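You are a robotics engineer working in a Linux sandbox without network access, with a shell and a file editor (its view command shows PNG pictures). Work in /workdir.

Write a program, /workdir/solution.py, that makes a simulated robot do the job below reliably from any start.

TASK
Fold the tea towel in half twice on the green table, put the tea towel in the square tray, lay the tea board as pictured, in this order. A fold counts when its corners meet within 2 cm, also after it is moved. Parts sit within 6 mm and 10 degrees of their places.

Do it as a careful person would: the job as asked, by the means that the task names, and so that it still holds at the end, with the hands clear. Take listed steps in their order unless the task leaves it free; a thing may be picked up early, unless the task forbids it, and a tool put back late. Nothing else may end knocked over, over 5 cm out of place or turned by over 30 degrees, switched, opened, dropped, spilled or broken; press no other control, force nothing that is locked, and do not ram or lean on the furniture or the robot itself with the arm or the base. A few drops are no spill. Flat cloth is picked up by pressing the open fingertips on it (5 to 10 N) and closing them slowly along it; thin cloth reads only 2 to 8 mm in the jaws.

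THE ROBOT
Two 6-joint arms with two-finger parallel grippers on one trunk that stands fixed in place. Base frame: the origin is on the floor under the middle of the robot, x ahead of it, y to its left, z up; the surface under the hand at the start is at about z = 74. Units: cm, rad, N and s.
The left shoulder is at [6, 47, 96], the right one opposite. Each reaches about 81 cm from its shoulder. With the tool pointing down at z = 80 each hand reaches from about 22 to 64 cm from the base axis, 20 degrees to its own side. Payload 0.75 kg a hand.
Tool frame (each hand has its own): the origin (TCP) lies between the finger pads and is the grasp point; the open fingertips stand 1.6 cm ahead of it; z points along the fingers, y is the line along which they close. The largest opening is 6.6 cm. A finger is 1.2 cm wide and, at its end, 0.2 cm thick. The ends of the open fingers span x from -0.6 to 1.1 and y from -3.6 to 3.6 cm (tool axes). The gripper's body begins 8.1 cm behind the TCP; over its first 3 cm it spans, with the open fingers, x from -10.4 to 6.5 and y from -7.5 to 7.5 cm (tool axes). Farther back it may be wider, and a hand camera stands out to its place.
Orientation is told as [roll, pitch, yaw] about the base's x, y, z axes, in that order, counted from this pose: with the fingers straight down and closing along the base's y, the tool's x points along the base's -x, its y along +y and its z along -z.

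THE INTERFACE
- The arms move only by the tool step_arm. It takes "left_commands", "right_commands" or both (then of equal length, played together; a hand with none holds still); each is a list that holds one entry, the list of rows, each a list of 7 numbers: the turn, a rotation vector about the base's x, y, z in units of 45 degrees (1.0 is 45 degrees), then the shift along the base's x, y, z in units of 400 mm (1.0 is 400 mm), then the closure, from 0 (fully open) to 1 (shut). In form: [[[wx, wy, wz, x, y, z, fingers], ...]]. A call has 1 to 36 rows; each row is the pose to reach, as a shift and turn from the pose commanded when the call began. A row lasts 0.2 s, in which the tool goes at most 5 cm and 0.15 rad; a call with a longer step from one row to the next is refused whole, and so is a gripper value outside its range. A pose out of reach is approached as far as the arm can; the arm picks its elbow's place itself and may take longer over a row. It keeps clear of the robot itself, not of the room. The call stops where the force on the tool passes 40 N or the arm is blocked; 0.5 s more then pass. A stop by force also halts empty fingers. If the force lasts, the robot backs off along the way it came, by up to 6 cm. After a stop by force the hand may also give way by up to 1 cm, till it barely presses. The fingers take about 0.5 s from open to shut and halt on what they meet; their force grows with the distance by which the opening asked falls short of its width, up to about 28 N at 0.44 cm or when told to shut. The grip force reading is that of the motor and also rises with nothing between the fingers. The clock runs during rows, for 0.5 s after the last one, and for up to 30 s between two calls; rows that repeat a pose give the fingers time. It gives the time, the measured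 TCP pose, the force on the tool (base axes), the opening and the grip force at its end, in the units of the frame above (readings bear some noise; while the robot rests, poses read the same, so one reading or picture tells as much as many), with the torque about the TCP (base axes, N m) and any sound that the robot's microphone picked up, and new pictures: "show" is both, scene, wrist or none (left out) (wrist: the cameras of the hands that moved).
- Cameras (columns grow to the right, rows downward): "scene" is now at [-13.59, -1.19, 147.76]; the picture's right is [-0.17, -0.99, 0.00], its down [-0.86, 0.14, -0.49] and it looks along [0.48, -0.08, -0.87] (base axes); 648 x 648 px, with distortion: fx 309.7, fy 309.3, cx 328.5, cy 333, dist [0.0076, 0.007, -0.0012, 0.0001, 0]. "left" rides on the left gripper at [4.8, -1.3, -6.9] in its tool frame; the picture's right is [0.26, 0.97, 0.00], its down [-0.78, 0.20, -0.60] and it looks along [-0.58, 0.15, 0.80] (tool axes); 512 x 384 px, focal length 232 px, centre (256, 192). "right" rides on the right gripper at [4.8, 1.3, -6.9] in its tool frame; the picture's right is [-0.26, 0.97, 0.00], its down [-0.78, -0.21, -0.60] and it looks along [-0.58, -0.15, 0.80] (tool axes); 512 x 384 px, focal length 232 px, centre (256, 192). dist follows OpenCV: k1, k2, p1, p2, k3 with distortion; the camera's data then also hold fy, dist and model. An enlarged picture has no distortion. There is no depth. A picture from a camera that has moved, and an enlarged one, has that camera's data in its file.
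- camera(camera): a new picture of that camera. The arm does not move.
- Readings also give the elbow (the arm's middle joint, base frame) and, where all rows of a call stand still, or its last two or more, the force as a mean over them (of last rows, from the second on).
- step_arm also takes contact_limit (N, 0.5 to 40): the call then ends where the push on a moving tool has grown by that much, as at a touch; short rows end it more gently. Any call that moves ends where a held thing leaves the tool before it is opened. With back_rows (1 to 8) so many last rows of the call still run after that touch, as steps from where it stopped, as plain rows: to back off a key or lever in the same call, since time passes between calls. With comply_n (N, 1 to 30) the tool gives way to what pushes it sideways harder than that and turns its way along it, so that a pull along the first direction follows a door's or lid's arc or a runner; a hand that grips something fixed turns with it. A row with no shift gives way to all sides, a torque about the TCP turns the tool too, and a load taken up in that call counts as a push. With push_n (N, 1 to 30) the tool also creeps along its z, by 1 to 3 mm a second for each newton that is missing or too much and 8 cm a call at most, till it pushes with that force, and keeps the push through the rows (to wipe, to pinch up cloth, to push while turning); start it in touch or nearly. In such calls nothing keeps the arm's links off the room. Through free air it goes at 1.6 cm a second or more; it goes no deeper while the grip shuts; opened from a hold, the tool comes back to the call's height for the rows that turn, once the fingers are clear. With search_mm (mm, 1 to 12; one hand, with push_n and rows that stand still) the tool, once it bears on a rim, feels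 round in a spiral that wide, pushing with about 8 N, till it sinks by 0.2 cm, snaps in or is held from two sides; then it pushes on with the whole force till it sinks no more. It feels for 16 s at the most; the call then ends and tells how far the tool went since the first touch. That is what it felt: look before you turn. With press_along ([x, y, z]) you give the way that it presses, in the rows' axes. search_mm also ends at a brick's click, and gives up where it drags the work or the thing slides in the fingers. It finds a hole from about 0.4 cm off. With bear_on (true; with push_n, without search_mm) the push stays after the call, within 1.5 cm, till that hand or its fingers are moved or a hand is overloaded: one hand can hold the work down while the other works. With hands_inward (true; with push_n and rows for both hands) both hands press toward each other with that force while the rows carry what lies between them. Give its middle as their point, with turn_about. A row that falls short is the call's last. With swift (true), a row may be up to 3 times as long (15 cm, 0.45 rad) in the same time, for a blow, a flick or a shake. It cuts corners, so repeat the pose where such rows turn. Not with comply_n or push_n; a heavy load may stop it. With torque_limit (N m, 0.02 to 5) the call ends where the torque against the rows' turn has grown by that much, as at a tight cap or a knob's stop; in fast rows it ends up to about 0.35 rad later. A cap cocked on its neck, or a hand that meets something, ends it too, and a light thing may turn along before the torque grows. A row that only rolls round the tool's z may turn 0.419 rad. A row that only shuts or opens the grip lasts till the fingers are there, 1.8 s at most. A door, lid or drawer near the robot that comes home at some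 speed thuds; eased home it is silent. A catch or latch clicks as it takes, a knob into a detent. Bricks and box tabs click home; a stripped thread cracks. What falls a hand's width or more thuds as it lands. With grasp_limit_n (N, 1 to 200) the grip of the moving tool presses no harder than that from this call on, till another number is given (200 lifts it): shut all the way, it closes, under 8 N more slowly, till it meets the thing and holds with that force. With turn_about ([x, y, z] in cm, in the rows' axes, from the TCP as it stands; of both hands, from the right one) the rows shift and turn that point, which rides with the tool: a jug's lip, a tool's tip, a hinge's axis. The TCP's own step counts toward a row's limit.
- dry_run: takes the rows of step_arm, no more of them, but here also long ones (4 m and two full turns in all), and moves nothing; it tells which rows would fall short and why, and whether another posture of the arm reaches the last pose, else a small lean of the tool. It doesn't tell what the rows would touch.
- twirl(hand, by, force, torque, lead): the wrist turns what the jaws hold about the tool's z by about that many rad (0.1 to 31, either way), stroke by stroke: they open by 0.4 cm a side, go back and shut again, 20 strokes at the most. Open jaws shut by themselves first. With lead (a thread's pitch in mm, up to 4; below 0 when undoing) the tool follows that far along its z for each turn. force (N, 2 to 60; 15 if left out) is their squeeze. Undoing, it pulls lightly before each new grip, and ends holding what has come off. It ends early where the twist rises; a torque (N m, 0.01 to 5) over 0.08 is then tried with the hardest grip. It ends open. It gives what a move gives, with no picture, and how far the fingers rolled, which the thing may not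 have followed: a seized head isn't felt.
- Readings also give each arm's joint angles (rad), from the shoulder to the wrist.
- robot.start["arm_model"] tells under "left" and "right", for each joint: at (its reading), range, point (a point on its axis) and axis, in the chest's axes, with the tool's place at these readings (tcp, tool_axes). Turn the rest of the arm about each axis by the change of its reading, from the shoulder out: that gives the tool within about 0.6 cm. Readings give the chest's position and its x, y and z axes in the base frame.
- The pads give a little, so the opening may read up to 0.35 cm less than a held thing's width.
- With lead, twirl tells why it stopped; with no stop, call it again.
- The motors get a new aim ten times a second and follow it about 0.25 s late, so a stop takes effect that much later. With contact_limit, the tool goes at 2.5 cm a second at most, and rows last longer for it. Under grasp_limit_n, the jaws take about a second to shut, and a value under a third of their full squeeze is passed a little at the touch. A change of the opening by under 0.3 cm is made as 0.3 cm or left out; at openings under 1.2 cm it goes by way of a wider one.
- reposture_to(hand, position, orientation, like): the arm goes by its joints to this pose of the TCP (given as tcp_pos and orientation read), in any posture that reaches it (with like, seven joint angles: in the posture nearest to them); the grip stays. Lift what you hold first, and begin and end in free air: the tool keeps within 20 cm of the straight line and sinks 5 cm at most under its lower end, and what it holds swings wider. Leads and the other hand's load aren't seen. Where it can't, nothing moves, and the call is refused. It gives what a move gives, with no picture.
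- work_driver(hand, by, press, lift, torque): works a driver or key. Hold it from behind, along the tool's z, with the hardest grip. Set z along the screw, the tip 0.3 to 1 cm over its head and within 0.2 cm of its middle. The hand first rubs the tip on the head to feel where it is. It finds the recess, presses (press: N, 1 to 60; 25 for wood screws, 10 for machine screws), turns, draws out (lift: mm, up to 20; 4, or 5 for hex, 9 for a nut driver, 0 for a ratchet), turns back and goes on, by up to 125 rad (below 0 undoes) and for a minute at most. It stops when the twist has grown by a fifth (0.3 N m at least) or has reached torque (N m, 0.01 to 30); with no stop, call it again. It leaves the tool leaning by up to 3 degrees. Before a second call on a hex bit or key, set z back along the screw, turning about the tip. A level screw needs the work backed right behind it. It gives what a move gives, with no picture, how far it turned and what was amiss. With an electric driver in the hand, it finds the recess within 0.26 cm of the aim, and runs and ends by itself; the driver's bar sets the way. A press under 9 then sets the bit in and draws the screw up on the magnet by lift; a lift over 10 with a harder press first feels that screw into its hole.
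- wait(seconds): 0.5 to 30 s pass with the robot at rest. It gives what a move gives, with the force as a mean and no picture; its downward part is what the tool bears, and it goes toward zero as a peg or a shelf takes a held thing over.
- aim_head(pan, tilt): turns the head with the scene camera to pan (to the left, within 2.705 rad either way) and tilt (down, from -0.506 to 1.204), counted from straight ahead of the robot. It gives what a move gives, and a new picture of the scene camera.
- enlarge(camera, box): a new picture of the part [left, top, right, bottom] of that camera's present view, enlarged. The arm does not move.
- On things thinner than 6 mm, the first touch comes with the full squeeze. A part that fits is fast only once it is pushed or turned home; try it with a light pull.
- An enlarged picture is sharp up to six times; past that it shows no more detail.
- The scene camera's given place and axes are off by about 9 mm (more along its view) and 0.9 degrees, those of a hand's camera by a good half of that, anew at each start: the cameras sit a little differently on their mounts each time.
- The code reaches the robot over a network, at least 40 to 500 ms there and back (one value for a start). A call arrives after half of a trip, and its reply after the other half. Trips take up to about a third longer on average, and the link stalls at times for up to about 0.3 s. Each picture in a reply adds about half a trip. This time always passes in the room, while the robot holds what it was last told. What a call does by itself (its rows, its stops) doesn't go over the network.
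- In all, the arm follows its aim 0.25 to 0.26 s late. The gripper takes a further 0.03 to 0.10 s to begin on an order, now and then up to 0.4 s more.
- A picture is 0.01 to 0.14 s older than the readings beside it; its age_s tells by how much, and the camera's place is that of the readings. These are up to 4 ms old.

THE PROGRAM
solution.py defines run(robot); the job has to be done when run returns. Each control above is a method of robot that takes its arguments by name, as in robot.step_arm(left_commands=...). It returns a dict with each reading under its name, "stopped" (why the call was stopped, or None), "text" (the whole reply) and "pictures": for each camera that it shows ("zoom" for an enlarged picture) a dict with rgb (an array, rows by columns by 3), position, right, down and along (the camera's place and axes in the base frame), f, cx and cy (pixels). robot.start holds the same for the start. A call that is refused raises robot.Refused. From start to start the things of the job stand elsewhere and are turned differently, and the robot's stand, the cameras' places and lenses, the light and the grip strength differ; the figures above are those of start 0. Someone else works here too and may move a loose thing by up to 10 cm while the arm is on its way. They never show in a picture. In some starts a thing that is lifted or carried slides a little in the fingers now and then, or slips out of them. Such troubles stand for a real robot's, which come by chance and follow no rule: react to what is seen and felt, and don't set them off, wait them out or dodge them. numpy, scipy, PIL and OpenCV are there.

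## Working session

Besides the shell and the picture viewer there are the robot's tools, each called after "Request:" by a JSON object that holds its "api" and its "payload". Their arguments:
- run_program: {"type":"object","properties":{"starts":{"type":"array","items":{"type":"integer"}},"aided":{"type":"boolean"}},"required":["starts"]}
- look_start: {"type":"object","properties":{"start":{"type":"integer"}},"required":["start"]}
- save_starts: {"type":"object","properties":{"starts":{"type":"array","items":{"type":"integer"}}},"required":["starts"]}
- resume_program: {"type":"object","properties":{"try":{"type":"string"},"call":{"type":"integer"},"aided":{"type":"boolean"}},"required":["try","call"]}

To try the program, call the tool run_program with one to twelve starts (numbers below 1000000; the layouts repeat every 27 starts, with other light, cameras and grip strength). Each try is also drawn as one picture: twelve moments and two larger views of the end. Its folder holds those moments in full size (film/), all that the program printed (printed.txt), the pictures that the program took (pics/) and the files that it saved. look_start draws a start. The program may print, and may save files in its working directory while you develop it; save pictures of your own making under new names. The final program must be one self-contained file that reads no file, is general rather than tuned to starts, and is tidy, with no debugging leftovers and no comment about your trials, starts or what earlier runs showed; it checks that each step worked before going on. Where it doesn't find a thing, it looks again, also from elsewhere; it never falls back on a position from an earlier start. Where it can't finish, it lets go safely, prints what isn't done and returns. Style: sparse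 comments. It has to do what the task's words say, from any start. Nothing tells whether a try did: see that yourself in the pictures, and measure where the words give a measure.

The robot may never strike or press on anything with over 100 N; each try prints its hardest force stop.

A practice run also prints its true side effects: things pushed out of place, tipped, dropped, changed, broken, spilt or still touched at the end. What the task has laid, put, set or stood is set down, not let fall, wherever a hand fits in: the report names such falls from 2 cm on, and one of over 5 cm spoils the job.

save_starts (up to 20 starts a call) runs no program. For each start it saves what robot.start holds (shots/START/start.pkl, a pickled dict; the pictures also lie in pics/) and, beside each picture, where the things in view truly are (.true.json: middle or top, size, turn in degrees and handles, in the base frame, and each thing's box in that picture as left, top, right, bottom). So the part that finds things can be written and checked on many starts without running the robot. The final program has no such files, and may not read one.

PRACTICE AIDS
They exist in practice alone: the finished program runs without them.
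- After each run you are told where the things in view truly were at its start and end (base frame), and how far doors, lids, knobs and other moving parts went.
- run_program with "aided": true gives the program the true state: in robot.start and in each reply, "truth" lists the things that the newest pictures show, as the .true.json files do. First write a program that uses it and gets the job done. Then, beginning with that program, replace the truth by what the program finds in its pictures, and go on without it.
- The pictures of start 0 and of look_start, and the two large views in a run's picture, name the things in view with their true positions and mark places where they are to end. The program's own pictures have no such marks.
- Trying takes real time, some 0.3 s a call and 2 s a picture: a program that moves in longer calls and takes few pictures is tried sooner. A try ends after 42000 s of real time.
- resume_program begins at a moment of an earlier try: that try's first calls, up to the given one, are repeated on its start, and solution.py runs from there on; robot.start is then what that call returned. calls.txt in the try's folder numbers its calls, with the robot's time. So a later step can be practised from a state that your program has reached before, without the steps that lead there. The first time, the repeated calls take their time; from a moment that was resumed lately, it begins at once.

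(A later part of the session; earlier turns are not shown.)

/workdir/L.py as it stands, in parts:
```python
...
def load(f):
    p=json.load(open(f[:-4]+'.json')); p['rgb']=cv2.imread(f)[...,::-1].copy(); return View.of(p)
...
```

```bash
cd /workdir && for s in 0 10 19; do echo == $s; grep "gauge\|FINAL\|in_hand\|stopped\|False" runs/013_start$s/log.txt | cut -c1-170; grep observe runs/013_start$s/log.txt | grep -v " 74. *\] seen" | cut -c1-170; done; echo == 4; grep -A40 -m1 "observe cup stand exp \[22" runs/013_start4/log.txt | cut -c1-150 | head -16
```

```text
== 0
gauge [0.38 0.32]
   #33 in_hand cup stand exp [ 41.18 -38.13  78.26] seen-exp [0.   0.12 0.  ] true-exp [ 0.04  0.01 -0.06] tilt 0  open 5.59
   #50 in_hand cup stand exp [ 33.63 -34.12  78.34] seen-exp [0.08 0.04 0.  ] true-exp [ 0.09  0.11 -0.14] tilt 1  open 5.59
   #81 in_hand cup stand exp [ 34.43 -43.5   78.15] seen-exp [-0.08  0.    0.  ] true-exp [-0.01 -0.02 -0.05] tilt 0  open 5.59
   #98 in_hand cup exp [ 41.1  -38.25  78.95] seen-exp [-0.08  0.08  0.  ] true-exp [ 0.02  0.04 -0.05] tilt 0  open 5.07
   #130 in_hand cup exp [ 33.69 -33.7   79.15] seen-exp [-0.08  0.04  0.  ] true-exp [ 0.03 -0.02 -0.05] tilt 0  open 5.02
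   #160 in_hand cup exp [ 34.54 -43.32  79.36] seen-exp [0.   0.04 0.  ] true-exp [ 0.08 -0.    0.04] tilt 1  open 4.91
   #178 in_hand pot exp [ 52.5  -37.53  77.37] seen-exp [-0.04  0.32  0.  ] true-exp [ 0.12 -0.09 -0.17] tilt 0  open 2.42
   #195 in_hand infuser exp [ 52.81 -37.39  83.35] seen-exp [-0.16  0.04  0.  ] true-exp [-0.09 -0.03 -0.25] tilt 3  open 4.6
   #214 in_hand lid exp [ 52.43 -37.36  82.78] seen-exp [-0.04  0.12  0.  ] true-exp [-0.01  0.04 -0.08] tilt 2  open 1.38
FINAL cup stand [ 0.21 -0.07] off 0.22 [75.6, 76.8] tilt 0 yaw 
FINAL celadon cup [ 0.31 -0.08] off 0.32 [76.4, 80.4] tilt 0 yaw 
FINAL cup stand [ 0.18 -0.12] off 0.22 [75.6, 76.8] tilt 0 yaw 
FINAL celadon cup [-0.01  0.01] off 0.01 [76.4, 80.4] tilt 0 yaw 
FINAL cup stand [-0.02 -0.09] off 0.09 [75.6, 76.8] tilt 0 yaw 
FINAL celadon cup [ 0.29 -0.03] off 0.29 [76.4, 80.4] tilt 0 yaw 
FINAL small clay pot [ 0.1  -0.19] off 0.21 [75.6, 81.2] tilt 0 yaw -6.0
FINAL steel infuser [ 0.01 -0.08] off 0.08 [77.8, 81.3] tilt 0 yaw 
FINAL clay lid [ 0.01 -0.08] off 0.08 [80.6, 83.6] tilt 0 yaw 
   #38 observe cup stand exp [ 41.23 -38.35  75.6 ] seen-exp [-0.08 -0.12  0.  ] true-exp [-0.11 -0.16  0.  ] tilt 0 proof 0.90 yaw 0.00 open 6.58
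   #56 observe cup stand exp [ 33.87 -34.12  75.6 ] seen-exp [0.   0.16 0.  ] true-exp [0.05 0.2  0.  ] tilt 0 proof 0.98 yaw 0.00 open 6.58
   #86 observe cup stand exp [ 34.63 -43.69  75.6 ] seen-exp [-0.04  0.04  0.  ] true-exp [-0.01 -0.03  0.  ] tilt 0 proof 0.93 yaw 0.00 open 6.58
   #103 observe cup exp [ 41.15 -38.47  76.4 ] seen-exp [ 0.08 -0.04  0.  ] true-exp [ 0.17 -0.04  0.  ] tilt 0 proof 0.90 yaw 0.00 open 6.55
   #135 observe cup exp [ 33.87 -33.96  76.4 ] seen-exp [0.08 0.04 0.  ] true-exp [0.15 0.04 0.  ] tilt 0 proof 0.90 yaw 0.00 open 6.6
   #165 observe cup exp [ 34.59 -43.65  76.4 ] seen-exp [ 0.   -0.12  0.  ] true-exp [ 0.03 -0.17  0.  ] tilt 0 proof 0.90 yaw 0.00 open 6.6
   #183 observe pot exp [ 52.99 -37.43  75.6 ] seen-exp [ 0.04 -0.04  0.  ] true-exp [ 0.23 -0.19  0.  ] tilt 0 proof 1.00 yaw 4.78 open 0.57
   #202 observe infuser exp [ 53.03 -37.47  77.85] seen-exp [-0.2   0.04  0.  ] true-exp [-0.11  0.05 -0.05] tilt 0 proof 0.94 yaw 0.00 open 6.58
   #219 observe lid exp [ 53.03 -37.47  80.9 ] seen-exp [-0.12  0.08  0.  ] true-exp [-0.01  0.05 -0.3 ] tilt 0 proof 0.93 yaw 0.00 open 3.74
== 10
gauge [0.13 0.13]
   #32 in_hand cup stand exp [ 43.82 -46.11  77.89] seen-exp [0.08 0.04 0.  ] true-exp [ 0.04  0.08 -0.09] tilt 1  open 5.61
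   #49 in_hand cup stand exp [ 39.34 -39.01  78.39] seen-exp [-0.08 -0.04  0.  ] true-exp [-0.07 -0.12 -0.19] tilt 1  open 5.58
   #83 in_hand cup stand exp [ 34.53 -45.56  78.35] seen-exp [-0.08  0.    0.  ] true-exp [-0.07 -0.07 -0.15] tilt 1  open 5.58
   #100 in_hand cup exp [ 43.95 -45.94  78.9 ] seen-exp [0.   0.08 0.  ] true-exp [ 0.02  0.01 -0.  ] tilt 0  open 4.98
   #114 in_hand cup exp [ 44.01 -46.15  78.84] seen-exp [0.   0.08 0.  ] true-exp [-0.05  0.02 -0.04] tilt 0  open 4.98
   #128 in_hand cup exp [ 44.05 -46.26  78.9 ] seen-exp [-0.08  0.08  0.  ] true-exp [ 0.31 -0.07 -0.4 ] tilt 10  open 4.92
   #165 in_hand cup exp [ 39.69 -38.64  79.75] seen-exp [-0.12  0.04  0.  ] true-exp [-0.03  0.01 -0.15] tilt 1  open 4.92
   #183 in_hand cup exp [ 34.31 -45.53  79.6 ] seen-exp [-0.04 -0.2   0.  ] true-exp [ 0.06 -0.1  -0.1 ] tilt 1  open 5.02
   #201 in_hand pot exp [ 39.88 -27.5   78.29] seen-exp [-0.08  0.    0.  ] true-exp [ 0.19  0.07 -0.19] tilt 1  open 2.24
   #218 in_hand infuser exp [ 39.73 -27.28  83.09] seen-exp [-0.08 -0.36  0.  ] true-exp [-0.06 -0.05 -0.19] tilt 1  open 4.69
   #238 in_hand lid exp [ 39.95 -27.19  83.72] seen-exp [-0.12 -0.04  0.  ] true-exp [-0.18 -0.14 -0.12] tilt 0  open 1.39
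FINAL cup stand [ 0.08 -0.08] off 0.11 [75.6, 76.8] tilt 0 yaw 
FINAL celadon cup [ 0.15 -0.1 ] off 0.18 [76.4, 80.4] tilt 0 yaw 
FINAL cup stand [-0.13  0.18] off 0.22 [75.6, 76.8] tilt 0 yaw 
FINAL celadon cup [0.17 0.02] off 0.17 [76.4, 80.4] tilt 0 yaw 
FINAL cup stand [ 0.15 -0.1 ] off 0.18 [75.6, 76.8] tilt 0 yaw 
FINAL celadon cup [ 0.48 -0.01] off 0.48 [75.8, 81.7] tilt 16 yaw 
FINAL small clay pot [0.14 0.1 ] off 0.18 [75.6, 81.2] tilt 0 yaw -5.0
FINAL steel infuser [0.15 0.  ] off 0.15 [77.8, 81.3] tilt 0 yaw 
FINAL clay lid [0.15 0.  ] off 0.15 [80.6, 83.6] tilt 0 yaw 
   #37 observe cup stand exp [ 44.13 -46.14  75.6 ] seen-exp [0.08 0.   0.  ] true-exp [0.04 0.01 0.  ] tilt 0 proof 0.94 yaw 0.00 open 6.6
   #54 observe cup stand exp [ 39.5  -39.03  75.6 ] seen-exp [0. 0. 0.] true-exp [-0.03 -0.1   0.  ] tilt 0 proof 0.88 yaw 0.00 open 6.57
   #88 observe cup stand exp [ 34.53 -45.92  75.6 ] seen-exp [-0.08 -0.04  0.  ] true-exp [-0.07 -0.12  0.  ] tilt 0 proof 0.94 yaw 0.00 open 6.57
   #106 observe cup exp [ 44.21 -46.14  76.4 ] seen-exp [-0.24  0.08  0.  ] true-exp [-0.24  0.01  0.  ] tilt 0 proof 0.92 yaw 0.00 open 6.57
   #108 observe cup exp [ 43.97 -46.06  76.4 ] seen-exp [ 0.04 -0.04  0.  ] true-exp [-0.   -0.07  0.  ] tilt 0 proof 0.91 yaw 0.00 open 6.57
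   #120 observe cup exp [ 44.21 -46.14  76.4 ] seen-exp [-0.48  0.2   0.  ] true-exp [-0.14  0.01 -0.4 ] tilt 10 proof 0.62 yaw 0.00 open 6.6
   #122 observe cup exp [ 43.73 -45.94  76.4 ] seen-exp [ 0.   -0.04  0.  ] true-exp [ 0.34 -0.19 -0.4 ] tilt 10 proof 0.60 yaw 0.00 open 6.6
   #138 observe cup exp [ 44.21 -46.14  76.4 ] seen-exp [-0.28  0.2   0.  ] true-exp [ 0.26  0.01 -0.6 ] tilt 16 proof 0.60 yaw 0.00 open 6.6
   #170 observe cup exp [ 39.5  -39.03  76.4 ] seen-exp [ 0.04 -0.04  0.  ] true-exp [-0.03 -0.1   0.  ] tilt 0 proof 0.90 yaw 0.00 open 6.6
   #189 observe cup exp [ 34.45 -45.96  76.4 ] seen-exp [0.12 0.16 0.  ] true-exp [0.11 0.02 0.  ] tilt 0 proof 0.88 yaw 0.00 open 6.6
   #206 observe pot exp [ 39.77 -27.23  75.6 ] seen-exp [-0.04  0.08  0.  ] true-exp [0.19 0.1  0.  ] tilt 0 proof 0.96 yaw 6.23 open 0.56
   #225 observe infuser exp [ 39.73 -27.15  77.85] seen-exp [-0.16 -0.08  0.  ] true-exp [-0.17 -0.08 -0.05] tilt 0 proof 0.94 yaw 0.00 open 6.6
   #243 observe lid exp [ 39.73 -27.15  80.9 ] seen-exp [ 0.   -0.08  0.  ] true-exp [-0.07 -0.08 -0.3 ] tilt 0 proof 0.81 yaw 0.00 open 3.8
== 19
gauge [0.21 0.14]
   #33 in_hand cup stand exp [ 43.07 -44.31  78.29] seen-exp [0.   0.04 0.  ] true-exp [-0.08  0.07  0.01] tilt 0  open 5.56
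   #65 in_hand cup stand exp [ 36.01 -39.3   78.68] seen-exp [-0.04  0.04  0.  ] true-exp [-0.12 -0.04 -0.08] tilt 1  open 5.56
   #118 in_hand cup stand exp [ 35.75 -49.28  78.55] seen-exp [ 0.   -0.08  0.  ] true-exp [-0.06 -0.07 -0.05] tilt 0  open 5.56
   #138 in_hand cup exp [ 42.78 -44.47  79.09] seen-exp [0. 0. 0.] true-exp [0.01 0.03 0.01] tilt 1  open 4.98
   #157 in_hand cup exp [ 35.6  -39.38  79.27] seen-exp [-0.12 -0.04  0.  ] true-exp [-0.11  0.03 -0.07] tilt 1  open 5.06
   #188 in_hand cup exp [ 35.78 -48.87  79.04] seen-exp [-0.04  0.04  0.  ] true-exp [ 0.01  0.03 -0.04] tilt 0  open 5.04
#197-199 t=305.2 rt=578 take pot[ 79.72 -44.52  74.  ]y4.71p1.00 <right c6.6 l55 110>110> -> False
#197-199 t=305.2 rt=578 carry pot[ 79.72 -44.52  74.  ]y4.71p1.00 pot[30.8 -6.8 74. ]y6.46p0.00 <right c6.6 l55 110>110> -> False
#203-211 t=328.8 rt=613 take pot[ 72.76 -41.84  74.  ]y4.71p1.00 <right c4.0 l38 130>130> -> False
#203-211 t=328.8 rt=613 carry pot[ 72.76 -41.84  74.  ]y4.71p1.00 pot[ 54.79 -44.59  75.6 ]y4.71p0.00 <right c4.0 l38 130>130> -> False
#215-224 t=354.7 rt=654 carry pot[ 72.44 -41.92  74.  ]y4.71p1.00 pot[ 54.79 -44.59  75.6 ]y4.71p0.00 <right c3.7 l38 120>120> -> False
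   #236 in_hand pot exp [ 54.63 -44.66  77.78] seen-exp [0. 0. 0.] true-exp [-0.04 -0.18 -0.08] tilt 1  open 2.1
   #257 in_hand infuser exp [ 54.7  -44.59  83.45] seen-exp [ 0.04 -0.04  0.  ] true-exp [ 0.1  -0.05 -0.15] tilt 1  open 4.62
   #277 in_hand lid exp [ 54.79 -44.66  83.34] seen-exp [-0.04  0.    0.  ] true-exp [-0.1   0.12 -0.04] tilt 0  open 1.36
FINAL cup stand [0. 0.] off 0.00 [75.6, 76.8] tilt 0 yaw 
FINAL celadon cup [ 0.  -0.1] off 0.10 [76.4, 80.4] tilt 0 yaw 
FINAL cup stand [-0.   0.2] off 0.20 [75.6, 76.8] tilt 0 yaw 
FINAL celadon cup [-0.1  0.2] off 0.22 [76.4, 80.4] tilt 0 yaw 
FINAL cup stand [-0.1  0. ] off 0.10 [75.6, 76.8] tilt 0 yaw 
FINAL celadon cup [-0.2  0. ] off 0.20 [76.4, 80.4] tilt 0 yaw 
FINAL small clay pot [0.3 0.1] off 0.32 [75.6, 81.2] tilt 0 yaw -3.0
FINAL steel infuser [ 0. -0.] off 0.00 [77.8, 81.3] tilt 0 yaw 
FINAL clay lid [-0.1 -0. ] off 0.10 [80.6, 83.6] tilt 0 yaw 
   #39 observe cup stand exp [ 42.99 -44.53  75.6 ] seen-exp [0.2 0.  0. ] true-exp [ 0.2  -0.02  0.  ] tilt 0 proof 0.89 yaw 0.00 open 6.55
   #75 observe cup stand exp [ 36.02 -39.69  75.6 ] seen-exp [0. 0. 0.] true-exp [-0.02 -0.05  0.  ] tilt 0 proof 0.78 yaw 0.00 open 6.55
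   #124 observe cup stand exp [ 35.97 -49.29  75.6 ] seen-exp [-0.04  0.04  0.  ] true-exp [-0.08  0.05  0.  ] tilt 0 proof 0.84 yaw 0.00 open 6.57
   #144 observe cup exp [ 43.19 -44.53  76.4 ] seen-exp [0.04 0.04 0.  ] true-exp [-0.    0.08  0.  ] tilt 0 proof 0.95 yaw 0.00 open 6.57
   #162 observe cup exp [ 36.02 -39.69  76.4 ] seen-exp [0.   0.12 0.  ] true-exp [-0.02  0.15  0.  ] tilt 0 proof 0.78 yaw 0.00 open 6.55
   #193 observe cup exp [ 35.93 -49.25  76.4 ] seen-exp [-0.04 -0.04  0.  ] true-exp [-0.04 -0.09  0.  ] tilt 0 proof 0.85 yaw 0.00 open 6.59
   #241 observe pot exp [ 54.79 -44.59  75.6 ] seen-exp [ 0.   -0.08  0.  ] true-exp [ 0.   -0.26  0.  ] tilt 0 proof 0.94 yaw 4.69 open 0.63
   #264 observe infuser exp [ 54.79 -44.67  77.85] seen-exp [0.   0.08 0.  ] true-exp [ 0.1   0.12 -0.05] tilt 0 proof 0.98 yaw 0.00 open 6.59
   #282 observe lid exp [ 54.79 -44.67  80.9 ] seen-exp [0.04 0.16 0.  ] true-exp [ 0.    0.22 -0.3 ] tilt 0 proof 0.89 yaw 0.00 open 3.76
== 4
   #80 observe cup stand exp [22.8  33.76 74.  ] seen-exp [-0.04 -0.04  0.  ] true-exp [-0.1 -0.1  0. ] tilt 0 proof 0.91 yaw 0.00 open 6.59
      go [22.76 33.72 78.05] err [-0.18  0.08  3.57]
      go [22.76 33.72 77.45] err [-0.24  0.1   4.07]
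      go [22.76 33.72 77.05] err [-0.26  0.11  4.45]
      go [22.76 33.72 76.05] err [-0.27  0.12  5.44]
      go [22.76 33.72 76.05] err [-0.29  0.13  5.43]
#80-85 t=133.6 rt=258 approach left [22.76 33.72 76.05] . [-0. -0.  1.] 0.70 0.20 -> False
#78-86 t=136.0 rt=261 take cup stand[22.8  33.76 74.  ]y0.00p0.63 <left c0.3 l0 320>300> -> False
#78-86 t=136.0 rt=261 carry cup stand[22.8  33.76 74.  ]y0.00p0.63 cup stand[28.  2. 74.]y0.00p0.00 <left c0.3 l0 320>300> -> False
   #92 observe cup stand exp [22.76 33.72 74.  ] seen-exp [ 0.   -0.04  0.  ] true-exp [-0.06 -0.06  0.  ] tilt 0 proof 0.91 yaw 0.00 open 6.59
      go [22.76 33.68 78.05] err [-0.41  0.16  3.92]
      go [22.76 33.68 77.45] err [-0.43  0.17  4.49]
      go [22.76 33.68 77.05] err [-0.44  0.19  4.88]
      go [22.76 33.68 78.95] err [-0.46  0.2   2.97]
      go [22.76 33.68 78.05] err [-0.47  0.21  3.86]
      go [22.76 33.68 77.45] err [-0.49  0.22  4.45]
```

```bash
cd /workdir && sed -n '/#197-199.*take/,/#236 in_hand/p' runs/013_start19/log.txt | cut -c1-170; grep "^2[0-3][0-9] " runs/013_start19/calls.txt | sed -n '5,25p' | tr '\n' ';'; python3 - <<'EOF'
import glob,json
for s in (0,10,19):
    o=[]
    for f in sorted(glob.glob(f'/workdir/runs/013_start{s}/pics/*.true.json')):
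        for t in json.load(open(f))['things']:
            if 'pot' in t['name']:
                k=(t['centre'],t['yaw'],t['tilt'])
                if not o or o[-1][1]!=k: o.append((f[-18:-10],k))
    print(s,o)
EOF
ls runs/013_start19/pics | tail -5; ls runs/013_start19
```

```text
#197-199 t=305.2 rt=578 take pot[ 79.72 -44.52  74.  ]y4.71p1.00 <right c6.6 l55 110>110> -> False
#197-199 t=305.2 rt=578 carry pot[ 79.72 -44.52  74.  ]y4.71p1.00 pot[30.8 -6.8 74. ]y6.46p0.00 <right c6.6 l55 110>110> -> False
   #205 observe pot exp [ 72.76 -41.84  74.  ] seen-exp [-0.2  -0.12  0.  ] true-exp [ 0.03 -0.1   0.  ] tilt 0 proof 1.00 yaw 4.71 open 0.63
      go [ 70.7  -43.52  82.77] err [0.25 0.04 0.27]
      go [ 70.98 -43.28  82.3 ] err [ 0.06 -0.07  0.04]
      go [ 71.87 -42.54  80.82] err [ 0.02 -0.01  0.08]
      go [ 72.42 -42.08  79.9 ] err [ 0.08 -0.12  0.12]
#205-209 t=319.1 rt=598 approach right [ 72.42 -42.08  79.9 ] . [-0.47 -0.4   0.79] 2.35 0.20 -> True
#203-211 t=328.8 rt=613 take pot[ 72.76 -41.84  74.  ]y4.71p1.00 <right c4.0 l38 130>130> -> False
#203-211 t=328.8 rt=613 carry pot[ 72.76 -41.84  74.  ]y4.71p1.00 pot[ 54.79 -44.59  75.6 ]y4.71p0.00 <right c4.0 l38 130>130> -> False
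   #217 observe pot exp [ 72.44 -41.92  74.  ] seen-exp [0.04 0.04 0.  ] true-exp [-0.05 -0.02  0.  ] tilt 0 proof 0.92 yaw 4.71 open 0.63
      go [ 70.38 -43.09  82.77] err [ 0.3  -0.05  0.51]
      go [ 70.7  -42.91  82.3 ] err [ 0.11 -0.04 -0.02]
      go [ 71.69 -42.33  80.82] err [-0.05 -0.04 -0.09]
      go [ 72.32 -41.97  79.9 ] err [0.01 0.01 0.04]
#217-221 t=341.7 rt=635 approach right [ 72.32 -41.97  79.9 ] . [-0.53 -0.31  0.79] 2.35 0.20 -> True
#215-222 t=348.4 rt=645 take pot[ 72.44 -41.92  74.  ]y4.71p1.00 <right c3.7 l38 120>120> -> True
#215-224 t=354.7 rt=654 carry pot[ 72.44 -41.92  74.  ]y4.71p1.00 pot[ 54.79 -44.59  75.6 ]y4.71p0.00 <right c3.7 l38 120>120> -> False
   #230 observe pot exp [ 66.36 -42.72  74.  ] seen-exp [-0.04  0.04  0.  ] true-exp [ 0.03 -0.02  0.  ] tilt 0 proof 0.72 yaw 4.85 open 0.61
      go [ 65.78 -42.56  82.76] err [ 0.44 -0.03  0.42]
      go [ 65.88 -42.58  82.17] err [-0.03  0.09 -0.09]
      go [ 66.27 -42.67  79.91] err [0.1  0.26 0.06]
#230-233 t=365.5 rt=675 approach right [ 66.27 -42.67  79.91] . [-0.17  0.04  0.98] 1.60 0.20 -> True
#228-234 t=371.8 rt=688 take pot[ 66.36 -42.72  74.  ]y4.83p1.00 <right c1.4 l10 70>70> -> True
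   #236 in_hand pot exp [ 54.63 -44.66  77.78] seen-exp [0. 0. 0.] true-exp [-0.04 -0.18 -0.08] tilt 1  open 2.1
204 314.5 s step_arm;205 314.6 s enlarge;206 315.8 s step_arm;207 316.8 s step_arm;208 318.1 s step_arm;209 319.1 s step_arm;210 325.8 s step_arm;211 328.8 s step_arm;212 332.1 s step_arm;213 332.2 s enlarge;214 332.4 s enlarge;215 332.6 s enlarge;216 337.1 s step_arm;217 337.3 s enlarge;218 338.4 s step_arm;219 339.4 s step_arm;220 340.6 s step_arm;221 341.7 s step_arm;222 348.4 s step_arm;223 351.9 s step_arm;224 354.7 s step_arm;0 []
10 []
19 []
316_zoom.png
322_zoom.json
322_zoom.png
324_zoom.json
324_zoom.png
calib.pkl
calls.txt
film
film.png
log.txt
pics
printed.txt
solution.py
```

```bash
cd /workdir && ls && wc -l src/*.py exp/*.py
```

```text
L.py
build.sh
calfit.py
calmod.py
calmod2.py
calplan.py
calrep.py
col.py
data
det.py
exp
fake.py
fr.py
kin.py
kinfit.py
mont.py
obs.pkl
pics
plans.py
potp.py
prof.py
runs
sc.py
shots
show_truth.py
sight.pkl
solution.py
src
start0
t.py
vis.py
  459 src/a_core.py
  195 src/b_board.py
  129 src/c_things.py
  149 src/d_scene.py
  131 src/e_porter.py
  249 src/f_hands.py
   85 exp/dev.py
   15 exp/e1.py
   22 exp/e2.py
   10 exp/e3.py
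   25 exp/e4.py
    6 exp/e5.py
   24 exp/e6.py
   22 exp/e7.py
   67 exp/lib0.py
 1588 total
```

```bash
cd /workdir && cat src/a_core.py
```

```text
"""Fold the tea towel twice, put it in the tray, then lay the tea board. Units: cm, rad, N."""
from dataclasses import dataclass
from functools import cache, cached_property

import cv2
import numpy as np
from scipy import ndimage
from scipy.optimize import least_squares
from scipy.sparse import coo_matrix
from scipy.sparse.csgraph import dijkstra
from scipy.spatial.transform import Rotation

TABLE = 74.0
HANDS = ("left", "right")
SHOULDER = {"left": np.array([6.0, 47.0, 96.0]), "right": np.array([6.0, -47.0, 96.0])}
UPPER_ARM, FOREARM, HAND_LENGTH = 30.585, 30.0, 20.0
TIP = 1.6
JAW = 6.6
UP = np.array([0.0, 0.0, 1.0])
FINGERS_DOWN = np.diag([-1.0, 1.0, -1.0])
FLANGE = np.array([[0.0, 0.0, 1.0], [0.0, 1.0, 0.0], [-1.0, 0.0, 0.0]])
WORK_AREA = (16.0, -70.0), (90.0, 56.0)
PARK = {"left": np.array([30.0, 45.0, 104.0]), "right": np.array([26.0, -52.0, 104.0])}


class Trouble(Exception):
    """A step did not work out."""


# ---------------------------------------------------------------- geometry

def norm(v):
    return np.linalg.norm(v, axis=-1)


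def unit(v):
    return v / np.maximum(norm(v), 1e-9)[..., None]


def wrap(angle):
    return (angle + np.pi) % (2 * np.pi) - np.pi


def heading(angle):
    return np.stack([np.cos(angle), np.sin(angle)], -1)


def angle_of(v):
    return np.arctan2(v[..., 1], v[..., 0])


def at(xy, z):
    xy = np.asarray(xy, float)[..., :2]
    return np.concatenate([xy, np.broadcast_to(z, xy.shape[:-1])[..., None]], -1)


def turn(vector):
    return cv2.Rodrigues(np.array(vector, float))[0]


def turn_vector(matrix):
    return Rotation.from_matrix(matrix).as_rotvec()


def rx(a):
    return turn([a, 0, 0])


def ry(a):
    return turn([0, a, 0])


def rz(a):
    return turn([0, 0, a])


def tool(yaw, lean=0.0, toward=0.0):
    """Tool axes: turned by yaw about the vertical, then the fingers leant toward a heading."""
    return turn([lean * np.sin(toward), -lean * np.cos(toward), 0]) @ rz(yaw) @ FINGERS_DOWN


def bearing(hand, point):
    return angle_of(np.asarray(point)[:2] - SHOULDER[hand][:2])


def lean_and_yaw(hand, position, axes):
    """Split tool axes into a lean vector and a yaw on the branch that the wrist can roll to."""
    side = np.cross(-UP, axes[:, 2])
    lean = unit(side) * np.arctan2(norm(side), -axes[2, 2])
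    yaw = angle_of((turn(-lean) @ axes @ FINGERS_DOWN)[:, 0])
    waist = bearing(hand, position - HAND_LENGTH * axes[:, 2])
    return np.append(lean[:2], waist + wrap(yaw - waist))


def forward(hand, q):
    waist = rz(q[0])
    forearm = waist @ ry(q[1] + q[2] - np.pi / 2)
    wrist = SHOULDER[hand] + UPPER_ARM * (waist @ ry(q[1]))[:, 2] + FOREARM * forearm[:, 0]
    axes = forearm @ rx(q[3]) @ ry(q[4]) @ rx(q[5]) @ FLANGE
    return wrist + HAND_LENGTH * axes[:, 2], axes


def inverse(hand, position, axes):
    wrist = position - HAND_LENGTH * axes[:, 2] - SHOULDER[hand]
    waist = angle_of(wrist)
    cosine = (wrist @ wrist - UPPER_ARM ** 2 - FOREARM ** 2) / (2 * UPPER_ARM * FOREARM)
    elbow = np.arccos(np.clip(cosine, -1, 1))
    shoulder = (np.arctan2(norm(wrist[:2]), wrist[2])
                - np.arctan2(FOREARM * np.sin(elbow), UPPER_ARM + FOREARM * np.cos(elbow)))
    m = (rz(waist) @ ry(shoulder + elbow - np.pi / 2)).T @ axes @ FLANGE.T
    return np.array([waist, shoulder, elbow, np.arctan2(m[1, 0], -m[2, 0]),
                     np.arccos(np.clip(m[0, 0], -1, 1)), np.arctan2(m[0, 1], m[0, 2])])


# An arm's errors: six encoder offsets, turn and shift of its camera, shift and tilt of its base, the shoulder's sag.
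ARM_SPREAD = np.r_[0.012, 0.008, 0.008, 0.04, 0.03, 0.05, [0.007] * 3, [0.4] * 3, 0.45, 0.25, 0.12, 0.003, 0.003, 0.001]
ARM_USUAL = np.r_[np.zeros(17), 0.0015]


def joint_errors(q, errors):
    moment = np.sin(q[1]) + 0.7 * np.sin(q[1] + q[2]) + 0.2 * np.sin(q[1] + q[2] + q[4])
    return errors[:6] + [0, errors[17] * moment, 0, 0, 0, 0]


def true_pose(hand, position, axes, errors):
    q = inverse(hand, position, axes)
    position, axes = forward(hand, q + joint_errors(q, errors))
    tilt = turn([errors[15], errors[16], 0])
    return SHOULDER[hand] + errors[12:15] + tilt @ (position - SHOULDER[hand]), tilt @ axes


def nominal_pose(hand, position, axes, errors):
    tilt = turn([errors[15], errors[16], 0]).T
    q = inverse(hand, SHOULDER[hand] + tilt @ (position - SHOULDER[hand] - errors[12:15]), tilt @ axes)
    return forward(hand, q - joint_errors(q, errors))


def friction(q):
    """How far each joint trails its aim while it slides."""
    return np.array([0.0027, 0.0128 + 0.0116 * abs(np.sin(q[1])), 0.008, 0.0015, 0.004, 0.0026])


def sag(q):
    return np.array([0.0, 0.03 * np.sin(q[1]), 0.0, 0.0, 0.0, 0.0])


def within_limits(aims):
    """Split the steps of all hands where one is too long for a row."""
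    split = {hand: rows[:1] for hand, rows in aims.items()}
    for k in range(len(next(iter(aims.values()))) - 1):
        steps = {hand: (rows[k + 1][0] - rows[k][0], turn_vector(rows[k + 1][1] @ rows[k][1].T))
                 for hand, rows in aims.items()}
        count = 1 + int(max(max(norm(shift) / 4.9, norm(spin) / 0.147) for shift, spin in steps.values()))
        for hand, (shift, spin) in steps.items():
            position, axes, _ = aims[hand][k]
            split[hand] += [(position + part * shift, turn(part * spin) @ axes, aims[hand][k + 1][2])
                            for part in np.arange(1, count + 1) / count]
    return split


def strain(hand, position, axes):
    """How near a pose is to the arm's limits: 0 is easy, above 1 is out of reach."""
    q = inverse(hand, position, axes)
    stretch = norm(position - HAND_LENGTH * axes[:, 2] - SHOULDER[hand])
    return max(0.0, (stretch - 55) / 4.3, (21 - stretch) / 4, (q[1] - 1.25) / 0.14, (abs(q[3]) - 1.0) / 0.6,
               (q[4] - 1.8) / 0.27, (0.45 - q[4]) / 0.25, (abs(q[5]) - 2.2) / 0.6)


def lean_to_reach(hand, point, stretch=58.0):
    """The least outward lean that brings the TCP to a point."""
    toward = bearing(hand, point)
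    for lean in np.arange(0, 1.3, 0.02):
        if norm(point - HAND_LENGTH * tool(0, lean, toward)[:, 2] - SHOULDER[hand]) < stretch:
            break
    return lean


def reaching(hand, point, yaw):
    return tool(yaw, lean_to_reach(hand, point), bearing(hand, point))


# ---------------------------------------------------------------- pictures

class View:
    """A picture with its pinhole camera; axes holds right, down and along as columns."""

    def __init__(self, rgb, f, centre, position, axes, green=None):
        self.rgb, self.f, self.centre = rgb, f, np.asarray(centre, float)
        self.position, self.axes, self.green = position, axes, green

    @classmethod
    def of(cls, picture):
        u, _, v = np.linalg.svd(np.stack([picture[k] for k in ("right", "down", "along")], 1))
        return cls(picture["rgb"], picture["f"], [picture["cx"] - 0.5, picture["cy"] - 0.5],
                   np.array(picture["position"], float), u @ v)

    def placed(self, position, axes, green=None):
        return View(self.rgb, self.f, self.centre, position, axes, green)

    def table_colour(self):
        colours = Grid(*WORK_AREA, 0.5).rectify(self, self.rgb, TABLE).reshape(-1, 3).astype(np.float32)
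        red, green, blue = colours.T
        return np.median(colours[(2 * green > 1.06 * (red + blue)) & (green > 0.95 * red) & (green > 40)], 0) + 2

    @cached_property
    def levels(self):
        """Log colours, with the green table at zero."""
        return np.log((cv2.GaussianBlur(self.rgb.astype(np.float32), (0, 0), 1.0) + 2) / self.green)

    @cached_property
    def tones(self):
        light = self.levels[..., 1]
        red, blue = self.levels[..., 0] - light, self.levels[..., 2] - light
        grey = (red > 0.06) & (red < 0.3) & (blue > -0.08) & (blue < 0.3)
        clay = (red > 0.4) & (red + blue > 0.33)
        cloth = (red + blue > 0.12) & (red < 0.26) & (blue > 0.0)
        masks = {"green": np.hypot(red, blue) < 0.085, "clay": clay, "dark clay": clay & (light < -1.45),
                 "wood": (blue < -0.25) & (np.abs(red + blue) < 0.2), "white": grey & (light > -0.45),
                 "steel": grey | ((light < -1.2) & (red < 0.4) & (blue > -0.1)), "cloth": cloth,
                 "blue": cloth & (blue > 0.125), "navy": cloth & (blue > 0.33), "lit": light > -0.4,
                 "seen": self.rgb.max(-1) > 0}
        return {name: mask.astype(np.float32) for name, mask in masks.items()}

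    def project(self, points):
        local = (points - self.position) @ self.axes
        return self.centre + self.f * local[..., :2] / np.maximum(local[..., 2:], 0.1)

    def ray(self, pixels):
        return at((np.asarray(pixels) - self.centre) / self.f, 1.0) @ self.axes.T

    def on_plane(self, pixels, z):
        rays = self.ray(pixels)
        return self.position + rays * ((z - self.position[2]) / np.minimum(rays[..., 2:], -1e-3))

    def pixels_per_cm(self, points):
        return self.f / np.maximum((points - self.position) @ self.axes[:, 2], 0.1)

    def inside(self, pixels, margin=1):
        return np.all((pixels >= margin) & (pixels < np.array(self.rgb.shape[1::-1]) - 1 - margin), -1)


def sample(image, pixels):
    pixels = np.asarray(pixels, np.float32)
    return cv2.remap(image, pixels[..., 0], pixels[..., 1], cv2.INTER_LINEAR)


def disc(radius):
    size = 2 * int(round(radius)) + 1
    return cv2.getStructuringElement(cv2.MORPH_ELLIPSE, (size, size))


def grown(mask, radius):
    return cv2.dilate(np.uint8(mask), disc(radius)) > 0


def shrunk(mask, radius):
    return cv2.erode(np.uint8(mask), disc(radius)) > 0


class Grid:
    """A patch of a level plane as an array: rows along x, columns along y."""

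    def __init__(self, low, high, step):
        self.low, self.step = np.asarray(low, float), step
        axes = [np.arange(a, b, step) for a, b in zip(low, high)]
        self.xy = np.stack(np.meshgrid(*axes, indexing="ij"), -1)
        self.shape = self.xy.shape[:2]

    def rectify(self, view, image, z):
        return sample(image, view.project(at(self.xy, z)))

    def read(self, image, xy):
        index = (np.asarray(xy)[..., :2] - self.low) / self.step
        flat = ndimage.map_coordinates(image, index.reshape(-1, 2).T, order=1)
        return flat.reshape(index.shape[:-1])

    def index(self, xy):
        index = np.round((np.asarray(xy)[..., :2] - self.low) / self.step).astype(int)
        return tuple(np.moveaxis(np.clip(index, 0, np.array(self.shape) - 1), -1, 0))

    def distance_to(self, mask):
        return cv2.distanceTransform(np.uint8(~mask), cv2.DIST_L2, cv2.DIST_MASK_PRECISE).clip(0, 1e3) * self.step

    def outline(self, mask):
        return self.low + self.step * cv2.convexHull(np.argwhere(mask).astype(np.int32))[:, 0]

    def peak(self, image):
        return self.xy[np.unravel_index(np.argmax(image), self.shape)]

    def ring_mean(self, image, inner, outer):
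        n = int(outer / self.step) + 1
        radius = np.hypot(*np.mgrid[-n:n + 1, -n:n + 1]) * self.step
        kernel = ((radius >= inner) & (radius <= outer)).astype(np.float32)
        return cv2.filter2D(image.astype(np.float32), -1, kernel / kernel.sum(), borderType=cv2.BORDER_CONSTANT)


# ---------------------------------------------------------------- the robot

class Rig:
    """The robot in true coordinates: readings and commands pass through the calibration."""

    def __init__(self, robot):
        self.robot, self.reading = robot, robot.start
        self.errors = {hand: ARM_USUAL for hand in HANDS}
        self.head_errors = np.zeros(6)
        self.closure = {hand: 0.0 for hand in HANDS}
        self.aim = {hand: self.joints(hand) - sag(self.joints(hand)) for hand in HANDS}
        self.lens = {name: View.of(picture) for name, picture in robot.start["pictures"].items()}
        self.green = {name: view.table_colour() for name, view in self.lens.items()}
        self.mount = {}
        for hand in HANDS:
            position, axes = self.read_pose(hand)
            self.mount[hand] = (axes.T @ (self.lens[hand].position - position), axes.T @ self.lens[hand].axes)

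    def read_pose(self, hand):
        axes = Rotation.from_euler("xyz", self.reading[hand + "_orientation"]).as_matrix() @ FINGERS_DOWN
        return np.array(self.reading[hand + "_tcp_pos"]), axes

    def pose(self, hand):
        return true_pose(hand, *self.read_pose(hand), self.errors[hand])

    def position(self, hand):
        return self.pose(hand)[0]

    def axes(self, hand):
        return self.pose(hand)[1]

    def opening(self, hand):
        return self.reading[hand + "_opening"]

    def true_camera(self, camera, view, errors=None):
        """Where a camera really is, given the place that came with its picture."""
        if camera == "scene":
            errors = self.head_errors if errors is None else errors
            return view.position + errors[3:], turn(errors[:3]) @ view.axes
        errors = self.errors[camera] if errors is None else errors
        offset, turned = self.mount[camera]
        axes = view.axes @ turned.T
        position, axes = true_pose(camera, view.position - axes @ offset, axes, errors)
        return position + axes @ (offset + errors[9:12]), axes @ turned @ turn(errors[6:9])

    def calibrated(self, camera, view):
        return view.placed(*self.true_camera(camera, view), self.green[camera])

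    def camera_now(self, camera):
        lens = self.lens[camera]
        if camera != "scene":
            position, axes = self.read_pose(camera)
            lens = lens.placed(position + axes @ self.mount[camera][0], axes @ self.mount[camera][1])
        return self.calibrated(camera, lens)

    def aim_head(self, pan, tilt):
        self.reading = self.robot.aim_head(pan=pan, tilt=tilt)
        self.lens["scene"] = View.of(self.reading["pictures"]["scene"])

    def raw_look(self, camera, points, margin=0.0):
        """A picture enlarged on some points, with a margin in cm round them."""
        lens = self.camera_now(camera)
        size = np.array(lens.rgb.shape[1::-1])
        points = np.reshape(points, (-1, 3))
        pixels, pad = lens.project(points), margin * lens.pixels_per_cm(points)[:, None]
        low, high = (pixels - pad).min(0), (pixels + pad).max(0)
        box = size * np.clip(np.max((high - low) / size), 1 / 6, 1)
        if box[0] > 0.9 * size[0] and camera != "scene":
            return View.of(self.robot.camera(camera=camera)["pictures"][camera])
        corner = np.clip((low + high - box) / 2, 0, size - box)
        reply = self.robot.enlarge(camera=camera, box=[int(v) for v in (*corner, *(corner + box))])
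        return View.of(reply["pictures"]["zoom"])

    def look(self, camera, points, margin=0.0):
        return self.calibrated(camera, self.raw_look(camera, points, margin))

    def raw_panorama(self):
        """The whole work area as one sharp picture of the scene camera."""
        tiles = [self.raw_look("scene", at([[21, y + 19], [21, y - 19], [96, y]], TABLE), 2) for y in (-44, -6, 32)]
        f = max(tile.f for tile in tiles)
        lows = [-tile.centre * f / tile.f for tile in tiles]
        highs = [low + np.array(tile.rgb.shape[1::-1]) * f / tile.f for low, tile in zip(lows, tiles)]
        origin = np.min(lows, 0)
        size = tuple((np.max(highs, 0) - origin).astype(int).tolist())
        canvas = np.zeros((size[1], size[0], 3), np.uint8)
        for tile, low in zip(tiles, lows):
            affine = np.c_[np.eye(2) * f / tile.f, low - origin]
            covered = cv2.warpAffine(np.full(tile.rgb.shape[:2], 255, np.uint8), affine, size) == 255
            canvas[covered] = cv2.warpAffine(tile.rgb, affine, size)[covered]
        return View(canvas, f, -origin, tiles[0].position, tiles[0].axes)

    def joints(self, hand):
        return inverse(hand, *self.read_pose(hand))

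    def play(self, tracks, **options):
        """Run rows of true (position, axes, closure) for one or both hands; tells why it stopped."""
        before = {hand: self.joints(hand) for hand in tracks}
        aims, ends = {}, {}
        for hand, rows in tracks.items():
            q = before[hand]
            slack = np.clip(q - sag(q) - self.aim[hand], -friction(q), friction(q))
            aims[hand] = [(*forward(hand, q - slack - sag(q)), self.closure[hand])]
            for position, axes, closure in rows:
                last, q = q, inverse(hand, *nominal_pose(hand, position, axes, self.errors[hand]))
                slack = np.clip(slack - 8 * wrap(q - last), -friction(q), friction(q))
                aims[hand].append((*forward(hand, q - slack - sag(q)), closure))
            ends[hand] = q, slack
        stopped = self.send(within_limits(aims), options)
        for hand in tracks:
            q, (end, slack) = self.joints(hand), ends[hand]
            slid = (np.abs(q - before[hand]) > 0.004) & (np.abs(slack) >= friction(end)) | ("push_n" in options)
            self.aim[hand] = q - sag(q) - np.clip(slack + ~slid * (q - end), -friction(q), friction(q))
        return stopped

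    def send(self, aims, options):
        for first in range(0, len(next(iter(aims.values()))) - 1, 36):
            commands = {}
            for hand, rows in aims.items():
                (position, axes, _), *rows = rows[first:first + 37]
                commands[hand + "_commands"] = [[
                    [*(turn_vector(a @ axes.T) / (np.pi / 4)).tolist(), *((p - position) / 40).tolist(),
                     float(np.clip(closure, 0, 1))] for p, a, closure in rows]]
                self.closure[hand] = rows[-1][2]
            self.reading = self.robot.step_arm(**commands, **options)
            if self.reading["stopped"]:
                return self.reading["stopped"]
        return None

    def move(self, goals, speed=4.2, spin=0.125, rows=1, **options):
        """Go through waypoints (position, axes, opening) in straight lines; None keeps a value."""
        state = {}
        for hand in goals:
            position, axes = self.pose(hand)
            state[hand] = np.r_[position, lean_and_yaw(hand, position, axes), self.closure[hand]]
        tracks = {hand: [] for hand in goals}
        for waypoints in zip(*goals.values()):
            ends = {}
            for hand, (position, axes, opening) in zip(goals, waypoints):
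                end = ends[hand] = state[hand].copy()
                if position is not None:
                    end[:3] = position
                if axes is not None:
                    end[3:6] = lean_and_yaw(hand, end[:3], axes)
                if opening is not None:
                    end[6] = 1 - opening / JAW
            count = int(np.ceil(max(rows, *(max(norm((ends[h] - state[h])[:3]) / speed,
                                                norm((ends[h] - state[h])[3:6]) / spin) for h in goals))))
            for hand in goals:
                for s in np.linspace(state[hand], ends[hand], count + 1)[1:]:
                    tracks[hand].append((s[:3], turn([s[3], s[4], 0]) @ tool(s[5]), s[6]))
            state = ends
        return self.play(tracks, **options)

    def go(self, hand, position=None, axes=None, opening=None, **options):
        return self.move({hand: [(position, axes, opening)]}, **options)

    def park(self, hands=HANDS):
        goals = {}
        for hand in hands:
            position = self.position(hand)
            raised = at(position, max(position[2], 92))
            goals[hand] = [(raised, None, None), (PARK[hand], tool(bearing(hand, PARK[hand])), JAW)]
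        self.move(goals)
```

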